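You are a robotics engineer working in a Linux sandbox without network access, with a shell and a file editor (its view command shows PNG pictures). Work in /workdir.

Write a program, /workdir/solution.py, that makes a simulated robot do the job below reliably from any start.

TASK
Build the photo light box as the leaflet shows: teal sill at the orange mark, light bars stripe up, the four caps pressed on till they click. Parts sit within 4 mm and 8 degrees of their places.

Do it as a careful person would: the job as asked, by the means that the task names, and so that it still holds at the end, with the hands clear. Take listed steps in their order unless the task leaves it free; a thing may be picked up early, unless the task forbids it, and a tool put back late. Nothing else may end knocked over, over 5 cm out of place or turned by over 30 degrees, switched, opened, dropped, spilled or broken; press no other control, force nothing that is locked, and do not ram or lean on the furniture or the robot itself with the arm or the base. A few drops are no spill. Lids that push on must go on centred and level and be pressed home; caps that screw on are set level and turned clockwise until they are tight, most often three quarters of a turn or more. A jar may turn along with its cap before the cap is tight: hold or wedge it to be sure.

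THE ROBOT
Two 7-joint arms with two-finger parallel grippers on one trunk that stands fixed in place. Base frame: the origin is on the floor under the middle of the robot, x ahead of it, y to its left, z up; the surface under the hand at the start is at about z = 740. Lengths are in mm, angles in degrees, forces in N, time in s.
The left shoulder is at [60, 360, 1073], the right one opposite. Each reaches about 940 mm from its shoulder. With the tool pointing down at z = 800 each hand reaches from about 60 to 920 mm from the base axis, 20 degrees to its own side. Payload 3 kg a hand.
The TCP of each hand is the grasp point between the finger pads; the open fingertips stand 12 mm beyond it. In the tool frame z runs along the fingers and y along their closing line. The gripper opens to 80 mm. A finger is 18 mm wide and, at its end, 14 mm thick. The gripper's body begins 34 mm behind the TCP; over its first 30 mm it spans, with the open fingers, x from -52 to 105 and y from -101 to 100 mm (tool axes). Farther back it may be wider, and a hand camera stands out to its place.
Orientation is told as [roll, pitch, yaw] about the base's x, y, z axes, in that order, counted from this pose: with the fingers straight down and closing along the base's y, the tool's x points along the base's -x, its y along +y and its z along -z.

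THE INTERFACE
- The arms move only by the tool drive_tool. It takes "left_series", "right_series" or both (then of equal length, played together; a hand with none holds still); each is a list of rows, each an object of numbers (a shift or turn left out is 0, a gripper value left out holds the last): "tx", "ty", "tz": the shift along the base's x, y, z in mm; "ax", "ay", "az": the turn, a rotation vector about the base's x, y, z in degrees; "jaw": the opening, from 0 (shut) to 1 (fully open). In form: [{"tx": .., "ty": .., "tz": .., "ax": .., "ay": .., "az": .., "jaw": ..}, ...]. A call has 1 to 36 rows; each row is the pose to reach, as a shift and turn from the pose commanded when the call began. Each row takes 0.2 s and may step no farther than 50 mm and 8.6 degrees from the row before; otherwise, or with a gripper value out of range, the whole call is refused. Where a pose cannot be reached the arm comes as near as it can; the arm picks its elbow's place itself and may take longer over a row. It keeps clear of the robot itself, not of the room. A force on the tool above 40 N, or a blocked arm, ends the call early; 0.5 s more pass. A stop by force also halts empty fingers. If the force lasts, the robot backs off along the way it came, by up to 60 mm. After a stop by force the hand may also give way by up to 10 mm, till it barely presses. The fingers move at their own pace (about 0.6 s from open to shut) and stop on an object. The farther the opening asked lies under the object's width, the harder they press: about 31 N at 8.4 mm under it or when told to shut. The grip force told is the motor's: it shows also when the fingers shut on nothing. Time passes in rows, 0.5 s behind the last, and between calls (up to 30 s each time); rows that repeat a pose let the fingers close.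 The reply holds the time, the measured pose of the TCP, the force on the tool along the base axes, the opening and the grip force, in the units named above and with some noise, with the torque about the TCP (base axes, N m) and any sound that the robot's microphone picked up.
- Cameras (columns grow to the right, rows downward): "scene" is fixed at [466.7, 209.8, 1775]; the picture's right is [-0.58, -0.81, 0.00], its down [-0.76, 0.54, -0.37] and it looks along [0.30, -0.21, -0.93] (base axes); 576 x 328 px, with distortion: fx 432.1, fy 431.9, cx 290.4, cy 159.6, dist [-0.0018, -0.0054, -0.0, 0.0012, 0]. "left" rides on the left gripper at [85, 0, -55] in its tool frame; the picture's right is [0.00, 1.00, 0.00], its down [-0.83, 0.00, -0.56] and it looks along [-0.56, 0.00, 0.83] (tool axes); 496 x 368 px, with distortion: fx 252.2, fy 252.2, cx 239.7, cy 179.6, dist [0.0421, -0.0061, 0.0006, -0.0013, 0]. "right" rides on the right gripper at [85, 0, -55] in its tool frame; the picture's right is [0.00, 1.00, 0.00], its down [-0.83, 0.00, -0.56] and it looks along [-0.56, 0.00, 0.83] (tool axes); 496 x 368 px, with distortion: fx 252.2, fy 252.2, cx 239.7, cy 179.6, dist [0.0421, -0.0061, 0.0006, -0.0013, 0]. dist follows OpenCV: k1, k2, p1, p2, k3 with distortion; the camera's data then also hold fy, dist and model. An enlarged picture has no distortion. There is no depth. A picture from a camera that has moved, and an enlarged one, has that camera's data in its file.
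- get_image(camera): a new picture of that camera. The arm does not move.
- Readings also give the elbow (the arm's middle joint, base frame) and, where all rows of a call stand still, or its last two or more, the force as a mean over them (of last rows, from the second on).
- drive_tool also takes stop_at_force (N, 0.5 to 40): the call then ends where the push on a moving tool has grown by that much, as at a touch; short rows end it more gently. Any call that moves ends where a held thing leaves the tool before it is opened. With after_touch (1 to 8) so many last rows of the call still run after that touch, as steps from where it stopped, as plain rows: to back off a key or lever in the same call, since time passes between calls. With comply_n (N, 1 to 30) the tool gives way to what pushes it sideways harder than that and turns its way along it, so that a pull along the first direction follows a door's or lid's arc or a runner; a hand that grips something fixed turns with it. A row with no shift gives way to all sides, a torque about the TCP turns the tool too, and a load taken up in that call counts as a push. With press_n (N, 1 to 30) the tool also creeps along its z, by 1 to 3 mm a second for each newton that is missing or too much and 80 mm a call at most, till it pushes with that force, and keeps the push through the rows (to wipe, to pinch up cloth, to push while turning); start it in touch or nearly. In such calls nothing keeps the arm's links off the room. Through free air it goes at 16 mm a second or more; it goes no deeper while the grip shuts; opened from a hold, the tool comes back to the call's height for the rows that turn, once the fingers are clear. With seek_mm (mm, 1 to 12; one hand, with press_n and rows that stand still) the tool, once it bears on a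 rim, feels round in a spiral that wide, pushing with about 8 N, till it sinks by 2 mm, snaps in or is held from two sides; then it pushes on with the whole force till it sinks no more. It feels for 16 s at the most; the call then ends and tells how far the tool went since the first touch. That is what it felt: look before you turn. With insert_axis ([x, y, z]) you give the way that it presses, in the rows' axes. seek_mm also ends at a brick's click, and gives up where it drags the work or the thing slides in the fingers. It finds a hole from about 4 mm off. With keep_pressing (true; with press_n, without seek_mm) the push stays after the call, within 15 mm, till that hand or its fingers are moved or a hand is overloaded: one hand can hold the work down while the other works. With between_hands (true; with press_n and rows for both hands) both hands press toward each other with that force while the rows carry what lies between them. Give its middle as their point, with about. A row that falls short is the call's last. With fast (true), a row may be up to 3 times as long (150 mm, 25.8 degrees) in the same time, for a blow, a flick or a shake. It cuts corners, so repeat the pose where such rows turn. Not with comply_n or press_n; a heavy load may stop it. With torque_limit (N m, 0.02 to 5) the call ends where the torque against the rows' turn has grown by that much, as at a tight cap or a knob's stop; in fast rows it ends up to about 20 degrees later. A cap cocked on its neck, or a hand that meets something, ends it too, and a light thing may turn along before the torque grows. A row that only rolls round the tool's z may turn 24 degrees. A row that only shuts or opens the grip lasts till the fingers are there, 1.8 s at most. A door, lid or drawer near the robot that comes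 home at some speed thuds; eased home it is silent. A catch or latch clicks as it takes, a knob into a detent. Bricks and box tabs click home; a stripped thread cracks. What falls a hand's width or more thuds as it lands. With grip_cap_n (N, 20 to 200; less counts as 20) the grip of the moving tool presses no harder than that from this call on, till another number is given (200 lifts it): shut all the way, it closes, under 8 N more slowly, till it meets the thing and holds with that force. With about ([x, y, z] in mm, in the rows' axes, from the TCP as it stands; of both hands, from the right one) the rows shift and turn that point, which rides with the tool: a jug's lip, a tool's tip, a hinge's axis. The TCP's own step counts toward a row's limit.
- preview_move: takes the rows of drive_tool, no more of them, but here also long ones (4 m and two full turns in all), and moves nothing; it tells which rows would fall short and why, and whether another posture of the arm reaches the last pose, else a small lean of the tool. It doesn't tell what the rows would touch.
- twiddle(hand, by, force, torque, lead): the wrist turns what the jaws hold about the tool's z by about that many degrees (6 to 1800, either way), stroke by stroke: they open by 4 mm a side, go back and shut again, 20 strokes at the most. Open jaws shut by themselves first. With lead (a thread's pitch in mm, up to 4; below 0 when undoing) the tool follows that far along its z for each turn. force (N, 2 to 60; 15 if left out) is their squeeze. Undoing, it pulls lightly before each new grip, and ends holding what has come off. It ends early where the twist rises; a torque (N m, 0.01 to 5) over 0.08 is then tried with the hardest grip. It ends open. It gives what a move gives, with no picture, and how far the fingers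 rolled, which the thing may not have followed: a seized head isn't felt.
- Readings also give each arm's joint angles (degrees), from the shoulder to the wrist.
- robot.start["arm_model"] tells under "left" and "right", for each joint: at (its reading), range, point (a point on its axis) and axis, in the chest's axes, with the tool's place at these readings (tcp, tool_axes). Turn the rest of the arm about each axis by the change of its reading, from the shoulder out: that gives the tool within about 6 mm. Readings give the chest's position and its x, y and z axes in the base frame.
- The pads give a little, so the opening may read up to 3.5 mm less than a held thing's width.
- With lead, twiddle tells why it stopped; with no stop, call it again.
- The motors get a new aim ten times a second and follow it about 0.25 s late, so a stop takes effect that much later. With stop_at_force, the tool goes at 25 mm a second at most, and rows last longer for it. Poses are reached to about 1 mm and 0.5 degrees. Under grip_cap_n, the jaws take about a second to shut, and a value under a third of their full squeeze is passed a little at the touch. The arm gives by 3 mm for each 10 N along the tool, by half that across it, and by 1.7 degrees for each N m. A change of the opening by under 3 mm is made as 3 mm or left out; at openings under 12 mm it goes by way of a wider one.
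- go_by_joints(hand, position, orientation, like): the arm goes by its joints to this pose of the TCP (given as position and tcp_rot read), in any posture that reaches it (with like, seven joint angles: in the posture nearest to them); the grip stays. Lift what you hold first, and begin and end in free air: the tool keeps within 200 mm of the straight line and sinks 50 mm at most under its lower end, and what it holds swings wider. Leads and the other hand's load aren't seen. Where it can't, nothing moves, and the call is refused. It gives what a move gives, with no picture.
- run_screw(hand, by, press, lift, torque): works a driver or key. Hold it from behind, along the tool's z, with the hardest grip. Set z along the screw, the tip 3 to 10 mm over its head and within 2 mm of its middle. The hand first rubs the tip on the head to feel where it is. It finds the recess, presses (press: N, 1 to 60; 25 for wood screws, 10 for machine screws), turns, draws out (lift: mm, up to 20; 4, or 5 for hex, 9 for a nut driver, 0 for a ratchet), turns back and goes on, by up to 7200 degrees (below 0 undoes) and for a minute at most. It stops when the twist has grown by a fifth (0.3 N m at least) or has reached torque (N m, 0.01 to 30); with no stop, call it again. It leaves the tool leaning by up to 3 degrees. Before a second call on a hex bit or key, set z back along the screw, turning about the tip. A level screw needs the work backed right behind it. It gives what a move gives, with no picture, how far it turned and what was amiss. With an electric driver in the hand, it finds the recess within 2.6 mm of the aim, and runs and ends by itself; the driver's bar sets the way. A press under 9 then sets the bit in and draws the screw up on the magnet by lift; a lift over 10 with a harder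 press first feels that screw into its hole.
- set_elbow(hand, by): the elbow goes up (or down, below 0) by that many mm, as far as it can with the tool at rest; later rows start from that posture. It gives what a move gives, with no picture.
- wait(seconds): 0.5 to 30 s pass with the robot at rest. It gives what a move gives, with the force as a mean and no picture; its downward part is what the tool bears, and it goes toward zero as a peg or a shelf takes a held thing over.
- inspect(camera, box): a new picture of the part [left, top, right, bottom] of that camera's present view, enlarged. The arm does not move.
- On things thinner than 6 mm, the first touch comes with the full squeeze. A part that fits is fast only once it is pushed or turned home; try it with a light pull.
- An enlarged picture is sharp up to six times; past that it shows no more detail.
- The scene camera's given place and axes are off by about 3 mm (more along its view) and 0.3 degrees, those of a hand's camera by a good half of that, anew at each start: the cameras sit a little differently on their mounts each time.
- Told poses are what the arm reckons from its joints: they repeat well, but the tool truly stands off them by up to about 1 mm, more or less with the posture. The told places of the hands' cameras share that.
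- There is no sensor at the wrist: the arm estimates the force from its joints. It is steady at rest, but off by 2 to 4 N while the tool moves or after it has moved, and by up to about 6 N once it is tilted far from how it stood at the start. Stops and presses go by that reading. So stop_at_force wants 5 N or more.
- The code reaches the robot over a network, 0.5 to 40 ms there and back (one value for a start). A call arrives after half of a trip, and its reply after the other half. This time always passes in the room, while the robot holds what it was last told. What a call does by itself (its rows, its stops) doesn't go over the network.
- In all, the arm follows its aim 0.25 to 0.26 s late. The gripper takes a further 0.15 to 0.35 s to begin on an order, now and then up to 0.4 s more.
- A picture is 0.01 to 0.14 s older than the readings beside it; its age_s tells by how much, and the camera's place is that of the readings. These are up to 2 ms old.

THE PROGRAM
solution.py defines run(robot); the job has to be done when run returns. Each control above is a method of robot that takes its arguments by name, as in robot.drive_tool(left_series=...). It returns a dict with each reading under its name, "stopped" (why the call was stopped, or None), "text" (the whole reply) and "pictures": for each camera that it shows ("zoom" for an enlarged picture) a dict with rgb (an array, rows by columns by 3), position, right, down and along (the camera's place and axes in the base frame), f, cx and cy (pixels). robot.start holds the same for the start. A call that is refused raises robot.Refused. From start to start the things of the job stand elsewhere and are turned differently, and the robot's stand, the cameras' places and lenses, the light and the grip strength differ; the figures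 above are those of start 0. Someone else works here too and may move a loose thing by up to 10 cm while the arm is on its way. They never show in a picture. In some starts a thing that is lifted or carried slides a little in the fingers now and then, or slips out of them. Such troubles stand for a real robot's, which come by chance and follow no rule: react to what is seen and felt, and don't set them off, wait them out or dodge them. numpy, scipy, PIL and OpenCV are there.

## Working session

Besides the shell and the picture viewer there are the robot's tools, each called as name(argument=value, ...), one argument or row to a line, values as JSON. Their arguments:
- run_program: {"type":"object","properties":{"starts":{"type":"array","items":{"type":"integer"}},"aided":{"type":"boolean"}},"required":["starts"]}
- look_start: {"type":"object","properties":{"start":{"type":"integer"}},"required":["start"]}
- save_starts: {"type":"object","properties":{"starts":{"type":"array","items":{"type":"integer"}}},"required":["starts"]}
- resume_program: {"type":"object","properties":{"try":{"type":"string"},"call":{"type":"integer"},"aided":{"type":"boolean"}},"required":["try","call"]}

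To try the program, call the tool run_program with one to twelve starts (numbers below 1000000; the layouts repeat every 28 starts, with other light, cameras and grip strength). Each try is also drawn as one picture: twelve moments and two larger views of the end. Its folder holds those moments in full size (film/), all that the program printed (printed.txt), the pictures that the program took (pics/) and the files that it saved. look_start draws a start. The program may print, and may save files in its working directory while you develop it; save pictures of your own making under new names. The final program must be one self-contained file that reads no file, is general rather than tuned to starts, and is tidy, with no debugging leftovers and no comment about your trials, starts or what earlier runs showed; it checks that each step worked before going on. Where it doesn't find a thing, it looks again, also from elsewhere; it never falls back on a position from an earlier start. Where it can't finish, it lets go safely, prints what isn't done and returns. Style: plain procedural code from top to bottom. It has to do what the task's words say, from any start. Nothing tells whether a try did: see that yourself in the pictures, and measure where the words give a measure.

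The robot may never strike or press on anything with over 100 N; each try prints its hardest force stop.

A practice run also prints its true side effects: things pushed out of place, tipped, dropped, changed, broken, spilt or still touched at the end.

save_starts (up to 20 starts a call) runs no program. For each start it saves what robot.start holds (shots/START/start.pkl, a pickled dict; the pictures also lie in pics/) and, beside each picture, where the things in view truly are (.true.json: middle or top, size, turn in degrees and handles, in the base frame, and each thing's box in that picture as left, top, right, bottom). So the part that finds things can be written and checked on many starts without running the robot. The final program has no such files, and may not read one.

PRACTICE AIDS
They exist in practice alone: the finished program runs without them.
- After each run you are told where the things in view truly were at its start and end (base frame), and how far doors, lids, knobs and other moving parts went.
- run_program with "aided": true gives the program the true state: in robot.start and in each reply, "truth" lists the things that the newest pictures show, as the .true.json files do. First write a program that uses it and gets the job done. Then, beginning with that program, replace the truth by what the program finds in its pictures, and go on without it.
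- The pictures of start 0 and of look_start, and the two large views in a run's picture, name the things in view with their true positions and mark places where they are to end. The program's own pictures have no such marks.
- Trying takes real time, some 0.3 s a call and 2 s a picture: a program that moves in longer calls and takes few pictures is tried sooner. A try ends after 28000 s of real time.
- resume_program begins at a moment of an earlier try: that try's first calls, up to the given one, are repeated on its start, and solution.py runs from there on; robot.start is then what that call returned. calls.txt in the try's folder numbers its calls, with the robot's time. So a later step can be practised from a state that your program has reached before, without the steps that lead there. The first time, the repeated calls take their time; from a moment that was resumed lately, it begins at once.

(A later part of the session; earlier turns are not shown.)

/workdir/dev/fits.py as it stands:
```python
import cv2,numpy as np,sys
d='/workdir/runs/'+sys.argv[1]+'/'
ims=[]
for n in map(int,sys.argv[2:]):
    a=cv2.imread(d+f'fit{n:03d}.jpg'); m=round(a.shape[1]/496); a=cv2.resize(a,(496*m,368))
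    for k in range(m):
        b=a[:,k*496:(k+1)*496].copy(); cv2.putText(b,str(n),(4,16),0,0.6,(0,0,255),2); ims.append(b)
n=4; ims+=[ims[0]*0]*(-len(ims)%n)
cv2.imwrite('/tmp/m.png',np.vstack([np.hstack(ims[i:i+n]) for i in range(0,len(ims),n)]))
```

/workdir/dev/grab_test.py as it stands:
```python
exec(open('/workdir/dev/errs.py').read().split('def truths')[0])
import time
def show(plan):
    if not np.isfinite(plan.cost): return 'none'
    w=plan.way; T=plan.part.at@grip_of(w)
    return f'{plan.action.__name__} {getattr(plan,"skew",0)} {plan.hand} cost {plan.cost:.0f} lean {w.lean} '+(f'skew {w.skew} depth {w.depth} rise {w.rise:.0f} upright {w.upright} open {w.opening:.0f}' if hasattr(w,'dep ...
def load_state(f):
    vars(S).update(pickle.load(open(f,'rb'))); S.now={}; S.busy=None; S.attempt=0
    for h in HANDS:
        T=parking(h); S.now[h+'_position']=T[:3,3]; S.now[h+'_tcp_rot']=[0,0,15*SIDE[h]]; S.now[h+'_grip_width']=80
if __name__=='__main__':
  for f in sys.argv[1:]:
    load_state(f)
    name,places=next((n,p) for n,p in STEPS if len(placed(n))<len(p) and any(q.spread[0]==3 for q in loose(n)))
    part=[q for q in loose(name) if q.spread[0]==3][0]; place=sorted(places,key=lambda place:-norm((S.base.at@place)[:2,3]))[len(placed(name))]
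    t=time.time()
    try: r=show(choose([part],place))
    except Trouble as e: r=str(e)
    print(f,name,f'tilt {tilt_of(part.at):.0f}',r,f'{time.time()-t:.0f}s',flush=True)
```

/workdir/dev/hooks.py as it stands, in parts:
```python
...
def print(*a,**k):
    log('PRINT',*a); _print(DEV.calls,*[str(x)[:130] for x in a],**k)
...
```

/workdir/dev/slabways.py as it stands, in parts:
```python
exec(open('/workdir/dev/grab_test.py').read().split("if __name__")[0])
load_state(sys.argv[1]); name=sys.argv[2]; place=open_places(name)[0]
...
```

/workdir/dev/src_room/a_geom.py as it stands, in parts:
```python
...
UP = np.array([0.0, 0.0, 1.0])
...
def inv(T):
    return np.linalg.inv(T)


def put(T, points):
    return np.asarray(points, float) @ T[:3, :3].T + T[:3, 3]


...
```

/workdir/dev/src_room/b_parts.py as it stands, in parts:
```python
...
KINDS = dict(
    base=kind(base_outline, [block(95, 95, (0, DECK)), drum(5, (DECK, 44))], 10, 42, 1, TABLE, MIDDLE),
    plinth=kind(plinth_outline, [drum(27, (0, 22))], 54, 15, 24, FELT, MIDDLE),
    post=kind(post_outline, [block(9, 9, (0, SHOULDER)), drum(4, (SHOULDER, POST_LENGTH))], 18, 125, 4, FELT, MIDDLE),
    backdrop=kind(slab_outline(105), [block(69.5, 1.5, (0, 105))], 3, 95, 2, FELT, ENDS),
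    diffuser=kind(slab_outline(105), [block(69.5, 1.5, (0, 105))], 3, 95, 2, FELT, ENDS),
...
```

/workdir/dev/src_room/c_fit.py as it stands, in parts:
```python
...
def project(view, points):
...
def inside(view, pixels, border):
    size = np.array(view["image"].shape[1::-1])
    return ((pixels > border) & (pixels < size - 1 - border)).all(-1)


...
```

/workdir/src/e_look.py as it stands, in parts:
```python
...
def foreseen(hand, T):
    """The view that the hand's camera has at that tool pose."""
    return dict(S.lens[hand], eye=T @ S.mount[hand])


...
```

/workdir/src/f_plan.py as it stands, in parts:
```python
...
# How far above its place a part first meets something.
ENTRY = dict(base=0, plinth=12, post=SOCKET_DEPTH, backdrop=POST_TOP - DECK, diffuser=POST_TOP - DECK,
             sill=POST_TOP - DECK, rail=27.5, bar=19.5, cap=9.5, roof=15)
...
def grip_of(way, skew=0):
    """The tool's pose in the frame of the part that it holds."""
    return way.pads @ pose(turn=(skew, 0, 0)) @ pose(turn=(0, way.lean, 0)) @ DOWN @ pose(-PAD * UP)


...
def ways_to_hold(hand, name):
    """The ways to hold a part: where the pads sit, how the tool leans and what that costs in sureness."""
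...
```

```bash
cd /workdir; cat > /tmp/w.py <<'E'
exec(open('/workdir/dev/grab_test.py').read().split("if __name__")[0])
load_state('runs/079_start3022/state_307.pkl')
for name in ('diffuser','sill'):
  for w in ways_to_hold('left',name):
    T=grip_of(w); v=foreseen('left',T); H=2*KINDS[name].solids[0][1][2]
    tip=max(KINDS[name].tips,key=lambda t:put(inv(T),t)[0]); c=tip+H*UP
    p=project(v,[c,c*(0.72,1,1)]); ok=inside(v,p,12)
    if not ok[0]: print(name,w.lean,w.pads[:3,3].round(),round(w.cost,1),'eye over top',round(v['eye'][2,3]-H),p.round().ravel(),ok)
E
python3 /tmp/w.py | head -120; grep -h "^PLAN \(diffuser\|backdrop\|sill\)" runs/07[69]*/log.txt runs/06*/log.txt 2>/dev/null | awk '{print $2,$5,$6,$7,$8,$9}' | sort | uniq -c | sort -rn | head -40
```

```text
diffuser 0 [15.  0. 83.] 0.2 eye over top 37 [214.   7. 221. 153.] [False  True]
diffuser 0 [15.  0. 89.] 1.8 eye over top 43 [217.   7. 223. 137.] [False  True]
diffuser 0 [15.  0. 95.] 3.2 eye over top 49 [220.   7. 224. 125.] [False  True]
diffuser 0 [15.  0. 99.] 4.2 eye over top 53 [221.   7. 225. 118.] [False  True]
diffuser 0 [30.  0. 83.] 1.0 eye over top 37 [ 202. -216.  216.   50.] [False  True]
diffuser 0 [30.  0. 89.] 2.5 eye over top 43 [ 209. -175.  219.   44.] [False  True]
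diffuser 0 [30.  0. 95.] 4.0 eye over top 49 [ 214. -146.  221.   40.] [False  True]
diffuser 0 [30.  0. 99.] 5.0 eye over top 53 [ 216. -131.  222.   38.] [False  True]
diffuser 0 [45.  0. 83.] 2.2 eye over top 37 [ 181. -620.  207. -133.] [False False]
diffuser 0 [45.  0. 89.] 3.8 eye over top 43 [ 196. -509.  212. -109.] [False False]
diffuser 0 [45.  0. 95.] 5.2 eye over top 49 [ 205. -403.  216.  -92.] [False False]
diffuser 0 [45.  0. 99.] 6.2 eye over top 53 [ 209. -353.  218.  -83.] [False False]
diffuser -10 [30.  0. 83.] 1.2 eye over top 21 [ 166. -280.  208.  127.] [False  True]
diffuser -10 [30.  0. 89.] 2.8 eye over top 27 [ 186. -223.  212.   98.] [False  True]
diffuser -10 [30.  0. 95.] 4.2 eye over top 33 [ 198. -191.  216.   77.] [False  True]
diffuser -10 [30.  0. 99.] 5.2 eye over top 37 [ 203. -175.  218.   66.] [False  True]
diffuser -10 [45.  0. 83.] 2.5 eye over top 21 [-566. -625.  183. -116.] [False False]
diffuser -10 [45.  0. 89.] 4.0 eye over top 27 [  81. -620.  196. -105.] [False False]
diffuser -10 [45.  0. 95.] 5.5 eye over top 33 [ 154. -620.  204.  -98.] [False False]
diffuser -10 [45.  0. 99.] 6.5 eye over top 37 [ 174. -620.  208.  -95.] [False False]
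diffuser 10 [15.  0. 83.] 0.5 eye over top 51 [220. -12. 224. 112.] [False  True]
diffuser 10 [15.  0. 89.] 2.0 eye over top 57 [223.  -3. 225. 108.] [False  True]
diffuser 10 [15.  0. 95.] 3.5 eye over top 63 [224.   5. 226. 104.] [False  True]
diffuser 10 [15.  0. 99.] 4.5 eye over top 67 [225.   9. 227. 102.] [False  True]
diffuser 10 [30.  0. 83.] 1.2 eye over top 51 [ 216. -153.  221.   21.] [False  True]
diffuser 10 [30.  0. 89.] 2.8 eye over top 57 [ 220. -122.  223.   26.] [False  True]
diffuser 10 [30.  0. 95.] 4.2 eye over top 63 [222. -99. 225.  30.] [False  True]
diffuser 10 [30.  0. 99.] 5.2 eye over top 67 [223. -87. 226.  33.] [False  True]
diffuser 10 [45.  0. 83.] 2.5 eye over top 51 [ 212. -348.  218. -106.] [False False]
diffuser 10 [45.  0. 89.] 4.0 eye over top 57 [ 216. -284.  221.  -83.] [False False]
diffuser 10 [45.  0. 95.] 5.5 eye over top 63 [ 219. -237.  223.  -65.] [False False]
diffuser 10 [45.  0. 99.] 6.5 eye over top 67 [ 221. -212.  224.  -55.] [False False]
diffuser -20 [30.  0. 83.] 2.0 eye over top 4 [ -76. -194.  196.  289.] [False  True]
diffuser -20 [30.  0. 89.] 3.5 eye over top 10 [ 106. -188.  204.  215.] [False  True]
diffuser -20 [30.  0. 95.] 5.0 eye over top 16 [ 155. -187.  209.  162.] [False  True]
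diffuser -20 [30.  0. 99.] 6.0 eye over top 20 [ 171. -186.  211.  134.] [False  True]
diffuser -20 [45.  0. 95.] 6.2 eye over top 16 [-566. -625.  180.  -28.] [False False]
diffuser -20 [45.  0. 99.] 7.2 eye over top 20 [-566. -625.  188.  -51.] [False False]
diffuser 20 [15.  0. 83.] 1.2 eye over top 62 [225.  -7. 226.  92.] [False  True]
diffuser 20 [15.  0. 89.] 2.8 eye over top 68 [226.   6. 227.  94.] [False  True]
diffuser 20 [30.  0. 83.] 2.0 eye over top 62 [223. -99. 225.  18.] [False  True]
diffuser 20 [30.  0. 89.] 3.5 eye over top 68 [225. -75. 227.  27.] [False  True]
diffuser 20 [30.  0. 95.] 5.0 eye over top 74 [227. -57. 228.  35.] [False  True]
diffuser 20 [30.  0. 99.] 6.0 eye over top 78 [227. -46. 228.  40.] [False  True]
diffuser 20 [45.  0. 83.] 3.2 eye over top 62 [ 222. -208.  224.  -70.] [False False]
diffuser 20 [45.  0. 89.] 4.8 eye over top 68 [ 224. -171.  225.  -50.] [False False]
diffuser 20 [45.  0. 95.] 6.2 eye over top 74 [ 225. -141.  227.  -34.] [False False]
diffuser 20 [45.  0. 99.] 7.2 eye over top 78 [ 226. -124.  228.  -25.] [False False]
diffuser -30 [ 0.  0. 89.] 3.8 eye over top -7 [209. 386. 221. 353.] [False  True]
diffuser -30 [-15.   0.  89.] 4.0 eye over top -7 [219. 358. 225. 342.] [False  True]
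diffuser -30 [15.  0. 89.] 4.0 eye over top -7 [176. 473. 213. 375.] [False False]
diffuser -30 [30.  0. 95.] 6.2 eye over top -1 [-138.  480.  199.  323.] [False  True]
diffuser -30 [-45.   0.  83.] 4.5 eye over top -13 [226. 366. 229. 353.] [False  True]
diffuser 30 [30.  0. 89.] 4.8 eye over top 77 [228. -35. 229.  38.] [False  True]
diffuser 30 [30.  0. 95.] 6.2 eye over top 83 [229. -19. 230.  48.] [False  True]
diffuser 30 [30.  0. 99.] 7.2 eye over top 87 [230. -10. 230.  53.] [False  True]
diffuser 30 [45.  0. 83.] 4.5 eye over top 71 [ 227. -119.  228.  -34.] [False False]
diffuser 30 [45.  0. 89.] 6.0 eye over top 77 [228. -94. 229. -18.] [False False]
diffuser 30 [45.  0. 95.] 7.5 eye over top 83 [229. -74. 229.  -4.] [False False]
diffuser 30 [45.  0. 99.] 8.5 eye over top 87 [230. -62. 230.   5.] [False False]
diffuser -40 [ 0.  0. 95.] 7.0 eye over top -19 [208. 455. 221. 369.] [False False]
diffuser -40 [ 0.  0. 99.] 8.0 eye over top -15 [210. 405. 222. 342.] [False  True]
diffuser -40 [-15.   0.  95.] 7.2 eye over top -19 [219. 381. 226. 340.] [False  True]
diffuser -40 [15.  0. 95.] 7.2 eye over top -19 [169. 706. 212. 426.] [False False]
diffuser -40 [15.  0. 99.] 8.2 eye over top -15 [175. 582. 214. 384.] [False False]
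diffuser -40 [-45.   0.  83.] 6.2 eye over top -31 [227. 382. 229. 353.] [False  True]
diffuser 40 [45.  0. 83.] 6.2 eye over top 77 [230. -57. 230.  -2.] [False False]
diffuser 40 [45.  0. 89.] 7.8 eye over top 83 [231. -39. 231.  13.] [False  True]
diffuser 40 [45.  0. 95.] 9.2 eye over top 89 [231. -24. 231.  25.] [False  True]
diffuser 40 [45.  0. 99.] 10.2 eye over top 93 [232. -14. 231.  33.] [False  True]
diffuser -45 [ 0.  0. 99.] 9.1 eye over top -24 [208. 476. 221. 369.] [False False]
diffuser -45 [-15.   0.  99.] 9.3 eye over top -24 [219. 385. 226. 335.] [False  True]
diffuser -45 [15.  0. 99.] 9.3 eye over top -24 [168. 790. 213. 439.] [False False]
diffuser -45 [-30.   0.  95.] 9.1 eye over top -28 [224. 364. 228. 329.] [False  True]
diffuser -45 [-45.   0.  83.] 7.3 eye over top -40 [227. 387. 230. 352.] [False  True]
diffuser -45 [-45.   0.  89.] 8.8 eye over top -34 [227. 361. 230. 332.] [False  True]
diffuser 45 [45.  0. 83.] 7.3 eye over top 79 [231. -32. 231.  14.] [False  True]
diffuser 45 [45.  0. 89.] 8.8 eye over top 85 [232. -16. 231.  27.] [False  True]
diffuser 45 [45.  0. 95.] 10.3 eye over top 91 [232.  -3. 232.  39.] [False  True]
diffuser 45 [45.  0. 99.] 11.3 eye over top 95 [232.   6. 232.  46.] [False  True]
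diffuser -50 [-30.   0.  99.] 11.2 eye over top -33 [225. 360. 228. 319.] [False  True]
diffuser -50 [-45.   0.  83.] 8.5 eye over top -49 [227. 392. 230. 350.] [False  True]
diffuser -50 [-45.   0.  89.] 10.0 eye over top -43 [227. 367. 230. 331.] [False  True]
diffuser 50 [45.  0. 83.] 8.5 eye over top 81 [232. -10. 232.  28.] [False  True]
diffuser 50 [45.  0. 89.] 10.0 eye over top 87 [232.   4. 232.  41.] [False  True]
sill 0 [15.  0. 19.] 0.2 eye over top 50 [220.   7. 224. 123.] [False  True]
sill 0 [15.  0. 23.] 1.2 eye over top 54 [222.   7. 225. 117.] [False  True]
sill 0 [30.  0. 19.] 1.0 eye over top 50 [ 215. -142.  221.   39.] [False  True]
sill 0 [30.  0. 23.] 2.0 eye over top 54 [ 217. -128.  223.   37.] [False  True]
sill 0 [45.  0. 19.] 2.2 eye over top 50 [ 206. -389.  217.  -89.] [False False]
sill 0 [45.  0. 23.] 3.2 eye over top 54 [ 210. -343.  219.  -81.] [False False]
sill -10 [30.  0. 19.] 1.2 eye over top 34 [ 199. -186.  216.   74.] [False  True]
sill -10 [30.  0. 23.] 2.2 eye over top 38 [ 204. -172.  218.   63.] [False  True]
sill -10 [45.  0. 19.] 2.5 eye over top 34 [ 160. -620.  205.  -97.] [False False]
sill -10 [45.  0. 23.] 3.5 eye over top 38 [ 177. -620.  209.  -94.] [False False]
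sill 10 [15.  0. 19.] 0.5 eye over top 64 [225.   6. 227. 103.] [False  True]
sill 10 [15.  0. 23.] 1.5 eye over top 68 [226.  10. 227. 101.] [False  True]
sill 10 [30.  0. 19.] 1.2 eye over top 64 [222. -96. 225.  31.] [False  True]
sill 10 [30.  0. 23.] 2.2 eye over top 68 [224. -84. 226.  33.] [False  True]
sill 10 [45.  0. 19.] 2.5 eye over top 64 [ 219. -230.  223.  -62.] [False False]
sill 10 [45.  0. 23.] 3.5 eye over top 68 [ 221. -207.  224.  -53.] [False False]
sill -20 [30.  0. 19.] 2.0 eye over top 17 [ 160. -187.  209.  154.] [False  True]
sill -20 [30.  0. 23.] 3.0 eye over top 21 [ 175. -186.  212.  128.] [False  True]
sill -20 [45.  0. 19.] 3.2 eye over top 17 [-566. -625.  182.  -34.] [False False]
sill -20 [45.  0. 23.] 4.2 eye over top 21 [-566. -625.  190.  -56.] [False False]
sill 20 [30.  0. 19.] 2.0 eye over top 75 [227. -54. 228.  36.] [False  True]
sill 20 [30.  0. 23.] 3.0 eye over top 79 [227. -44. 228.  41.] [False  True]
sill 20 [45.  0. 19.] 3.2 eye over top 75 [ 226. -136.  227.  -32.] [False False]
sill 20 [45.  0. 23.] 4.2 eye over top 79 [ 227. -120.  228.  -23.] [False False]
sill -30 [30.  0. 19.] 3.2 eye over top 0 [-72. 336. 200. 308.] [False  True]
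sill 30 [30.  0. 19.] 3.2 eye over top 84 [229. -17. 230.  49.] [False  True]
sill 30 [30.  0. 23.] 4.2 eye over top 88 [230.  -8. 230.  54.] [False  True]
sill 30 [45.  0. 19.] 4.5 eye over top 84 [229. -71. 230.  -1.] [False False]
sill 30 [45.  0. 23.] 5.5 eye over top 88 [230. -59. 230.   7.] [False False]
sill -40 [ 0.  0. 19.] 4.0 eye over top -18 [208. 442. 221. 362.] [False False]
sill -40 [ 0.  0. 23.] 5.0 eye over top -14 [210. 393. 222. 336.] [False  True]
sill -40 [-15.   0.  19.] 4.2 eye over top -18 [219. 374. 226. 335.] [False  True]
sill -40 [15.  0. 19.] 4.2 eye over top -18 [171. 673. 213. 415.] [False False]
sill -40 [15.  0. 23.] 5.2 eye over top -14 [176. 554. 214. 374.] [False False]
sill 40 [45.  0. 19.] 6.2 eye over top 90 [231. -21. 231.  27.] [False  True]
     24 diffuser 0 [ 0. 0. 83.]
      9 sill 10 [-30. 0. 23.] 0
      5 backdrop 0 [ 0. 0. 83.]
      3 diffuser -10 [-15. 0. 83.] 0
      3 backdrop 0 [-15. 0. 83.] 4
      2 sill 20 [-30. 0. 23.] 0
      1 sill 20 [-15. 0. 23.] 0
      1 sill 0 [-30. 0. 23.] 0
      1 diffuser 10 [-15. 0. 83.] 4
      1 diffuser 0 [-15. 0. 83.] 0
      1 diffuser -40 [ 0. 0. 99.]
      1 backdrop 0 [-30. 0. 83.] -4
      1 backdrop 0 [-15. 0. 95.] 12
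      1 backdrop 0 [ 0. 0. 99.]
      1 backdrop 0 [ 0. 0. 95.]
      1 backdrop -20 [-30. 0. 95.] 8
      1 backdrop -10 [-15. 0. 95.] 8
```

```bash
cd /workdir; cat dev/sub.py; grep -n "PLAN diffuser" -A60 runs/079_start3016/log.txt | grep -v "  fit.*\(measure \|reach_for\)" | sed -n 1,110p | cut -c1-170
```

```text
def sub(path, old, new):
    s=open(path).read(); assert s.count(old)==1,(path,old,s.count(old)); open(path,'w').write(s.replace(old,new))
def cut(path, start, end, new):
    s=open(path).read(); a=s.index(start); b=s.index(end,a) if end else len(s); open(path,'w').write(s[:a]+new+s[b:])
170:PLAN diffuser left 0.6 0 [-15.   0.  83.] 0 0
174-  fit146 measure_in_hand sup 0.73 at [743.96 295.82 777.83] d [0.16 0.06 0.23] [-0.01 -0.47 -0.01]
175-  fit147 measure_in_hand sup 0.73 at [743.95 295.81 777.69] d [ 0.05 -0.05  2.09] [-0.03 -0.01 -0.03]
176-  fit148 measure_in_hand sup 0.73 at [743.93 295.79 777.59] d [-0.03 -0.38  7.99] [-0.03 -0.04 -0.04]
179-  fit151 follow_slide sup 1.00 at [731.54 -10.13 923.72] d [0.  0.1 0. ] [-0.   -0.03 -0.  ]
180-   lowered [-69.39  -0.37 109.61  69.61  -0.18 109.35] [0.0, 0.3, -1.2]
181-   lowered [-69.14  -0.4   91.61  69.85   0.04  91.35] [-1.3, -0.1, -1.0]
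182-  fit152 follow_slide sup 0.32 at [730.98 -11.48 863.36] d [ 0.31 -0.    0.28] [-0.  0.  0.]
183-  fit153 follow_slide sup 0.90 at [731.1  -11.77 863.2 ] d [-0.    0.09  0.  ] [-0.   -0.42  0.  ]
184-   lowered [-69.55   0.03  -0.09  69.44   0.47  -0.6 ] [0.0, 0.7, 4.3]
186-== checkpoint diffuser call 397 t 490.5
187:PLAN diffuser left 0.3 0 [ 0.  0. 83.] 0 0
191-  fit158 measure_in_hand sup 0.67 at [798.57 294.37 777.16] d [ 0.15  0.08 -0.02] [-0.05 -0.35  0.04]
192-  fit159 measure_in_hand sup 0.68 at [798.56 294.38 776.94] d [-0.18 -0.02  1.76] [ 0.01 -0.14 -0.03]
193-  fit160 measure_in_hand sup 0.68 at [798.53 294.31 776.36] d [-0.24 -0.32  7.17] [ 0.01 -0.12 -0.08]
196-  fit163 follow_slide sup 0.93 at [582.   -26.18 923.5 ] d [ 0.    0.15 -0.  ] [-0.   -0.22 -0.  ]
197-   lowered [-69.61  -0.   109.8   69.39   0.08 110.16] [-1.1, -0.9, -1.1]
198-   lowered [-69.26  -0.06  90.82  69.74   0.03  90.94] [0.3, -1.5, -0.4]
199-  fit164 follow_slide sup 0.00 at [581.7  -25.54 862.6 ] d [-0. -0. -0.] [-0.  0. -0.]
200-  fit165 follow_slide sup 0.47 at [580.91 -13.93 863.41] d [ 0.01  0.4  -0.  ] [-0.    8.05 -0.  ]
201-   MISS 436
202-  STOP 440 stopped in row 23 (left hand): the force on the tool changed by as much as was asked
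204-  fit167 measure_in_hand sup 0.68 at [765.53 275.31 777.15] d [ 0.21  0.06 -0.13] [-0.01 -0.31  0.03]
205-  fit168 measure_in_hand sup 0.69 at [765.51 275.26 776.38] d [-0.2   0.1   1.11] [ 0.04 -0.04  0.01]
206-  fit169 measure_in_hand sup 0.69 at [765.49 275.21 776.03] d [-0.23  0.15  6.76] [ 0.03 -0.03 -0.01]
207-PRINT Trying again: the diffuser did not go in.
210-  fit172 follow_slide sup 0.94 at [581.09 -27.35 924.15] d [-0.    0.09  0.  ] [-0.   -0.91  0.  ]
211-   lowered [-69.88   0.37 109.57  69.11   0.3  110.03] [-1.0, -0.2, -1.1]
212-   lowered [-69.47   0.01  90.39  69.53  -0.06  90.61] [-0.1, -0.2, 0.6]
213-  fit173 follow_slide sup 0.35 at [581.85 -25.68 862.47] d [0.04 0.   0.02] [-0.  0.  0.]
214-  fit174 follow_slide sup 0.47 at [581.07 -14.67 863.12] d [ 0.01  0.32 -0.  ] [-0.    7.62 -0.  ]
215-   MISS 474
216-  STOP 477 stopped in row 18 (left hand): the held thing left the tool
217-  TEXT 477 heard: thud
218-PRINT Trying again: the diffuser slipped out of the fingers.
219-== checkpoint lost diffuser call 479 t 594.3
220-FOUND diffuser [749.24 238.74 799.94] tilt 7 18s None
221-== checkpoint found diffuser call 513 t 622.5
222:PLAN diffuser left 2.6 10 [-15.   0.  83.] 4 0
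226-  fit178 measure_in_hand sup 0.41 at [736.68 237.3  778.5 ] d [ 1.17  0.04 -0.06] [-0.34 -0.52  0.56]
227-  fit179 measure_in_hand sup 0.40 at [735.42 238.08 772.09] d [ 0.48 -0.35 -4.65] [-0.41 -0.08  0.41]
228-  fit180 measure_in_hand sup 0.38 at [735.81 237.99 772.11] d [ 0.51 -1.11  1.33] [-0.51 -0.11 -0.01]
229-  STOP 530 stopped in row 13 (left hand): the force on the tool changed by as much as was asked
232-  fit183 measure_in_hand sup 0.95 at [765.28 245.03 778.27] d [0.19 0.04 0.11] [-0.03 -0.37 -0.01]
233-  fit184 measure_in_hand sup 0.95 at [765.29 245.03 778.26] d [0.17 0.03 2.09] [-0.03 -0.04 -0.  ]
234-  fit185 measure_in_hand sup 0.96 at [765.28 245.06 778.02] d [ 0.1  -0.01  7.86] [-0.03 -0.07  0.01]
237-  fit188 follow_slide sup 0.89 at [581.59 -27.78 923.25] d [-0.    0.06  0.  ] [-0.   -1.91  0.  ]
238-   lowered [-69.28   0.02 110.61  69.72  -0.16 109.96] [-0.6, -0.4, 0.3]
239-   lowered [-69.23   0.51  91.91  69.77   0.34  91.26] [-0.4, -1.6, -1.0]
240-  fit189 follow_slide sup 0.00 at [582.23 -25.94 862.61] d [-0. -0.  0.] [-0.  0.  0.]
241-  fit190 follow_slide sup 0.44 at [580.84 -10.15 861.32] d [ 0.   0.2 -0. ] [-0.   10.81 -0.  ]
242-   MISS 564
243-  STOP 569 stopped in row 22 (left hand): the force on the tool changed by as much as was asked
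245-  fit192 measure_in_hand sup 0.91 at [765.   253.42 778.71] d [0.1  0.03 0.14] [ 0.   -0.37  0.02]
246-  fit193 measure_in_hand sup 0.91 at [764.99 253.4  778.81] d [0.12 0.   2.24] [-0.07 -0.02 -0.04]
247-  fit194 measure_in_hand sup 0.93 at [765.   253.36 778.95] d [-0.03 -0.03  8.42] [-0.06 -0.15 -0.05]
248-PRINT Trying again: the diffuser did not go in.
251-  fit197 follow_slide sup 0.89 at [582.15 -28.32 923.06] d [-0.    0.07  0.  ] [-0.   -1.45  0.  ]
252-   lowered [-69.17   0.25 109.35  69.83   0.72 109.41] [0.9, -0.5, -0.2]
253-   lowered [-70.03   0.54  90.95  68.97  -0.16  90.76] [-1.0, 0.0, 0.2]
254-  fit198 follow_slide sup 0.01 at [581.78 -25.29 861.8 ] d [0.01 0.   0.  ] [-0.  0.  0.]
255-  fit199 follow_slide sup 0.43 at [581.09 -17.67 860.74] d [-0.    0.04 -0.  ] [-0.    5.29  0.  ]
256-  STOP 613 stopped in row 34 (left hand): the force on the tool changed by as much as was asked
257-   lowered [-69.63   0.49   1.35  69.37  -0.2    1.16] [-0.5, 0.2, -0.1]
259-== checkpoint diffuser call 617 t 764.2
260-PLAN sill left 15.9 10 [-30.   0.  23.] 0 25
264-  fit204 measure_in_hand sup 0.93 at [688.28 295.14 777.55] d [-0.02  0.05  0.16] [-0.16 -0.22 -0.08]
265-  fit205 measure_in_hand sup 0.93 at [688.31 295.   776.94] d [-0.26  0.04  1.63] [-0.17  0.1  -0.08]
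266-  fit206 measure_in_hand sup 0.93 at [688.34 294.93 776.72] d [-0.36  0.03  7.43] [-0.2   0.05 -0.06]
269-  fit209 follow_slide sup 0.99 at [664.56 -93.31 921.2 ] d [-0.1  -0.   -0.05] [ 0. -0. -0.]
270-  fit210 follow_slide sup 0.99 at [665.15 -93.25 920.  ] d [0.5  0.   0.26] [ 0.  0. -0.]
271-  fit211 follow_slide sup 0.98 at [665.73 -93.19 918.8 ] d [ 1.07 -0.    0.56] [ 0.  0. -0.]
272-   lowered [-69.85  -0.17 110.44  69.15  -0.01 110.14] [0.3, -0.5, -0.2]
273-   lowered [-70.23   0.35  90.74  68.77   0.5   90.44] [-1.0, -0.7, 0.0]
274-  fit212 follow_slide sup 0.00 at [664.03 -92.83 860.85] d [0. 0. 0.] [-0.  0.  0.]
275-  fit213 follow_slide sup 0.99 at [663.96 -92.75 860.77] d [0.   0.09 0.  ] [-0.    0.14  0.  ]
276-   lowered [-69.77   0.51  25.88  69.23   0.66  25.81] [0.0, 0.5, -0.7]
278-== checkpoint sill call 655 t 814.0
279-PLAN rail left 2.1 0 [0. 0. 4.] 0 0
```

```bash
cd /workdir; python3 dev/fits.py 079_start3016 163 164 165 173 174 189 190 198 199; grep -h "follow_slide" runs/079_*/log.txt | awk '{print $4}' | sort -n | uniq -c | awk '{printf "%s:%s ", $2,$1}'
```

```text
0.00:15 0.01:1 0.09:1 0.29:1 0.31:2 0.32:1 0.34:1 0.35:2 0.36:1 0.38:1 0.39:1 0.40:1 0.41:1 0.42:1 0.43:1 0.44:2 0.47:2 0.49:3 0.51:1 0.55:1 0.58:3 0.59:1 0.62:1 0.70:1 0.80:1 0.81:1 0.83:1 0.84:2 0.85:2 0.88:1 0.89:3 0.90:4 0.91:1 0.92:5 0.93:5 0.94:4 0.95:4 0.96:10 0.97:8 0.98:20 0.99:42 1.00:56 
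```

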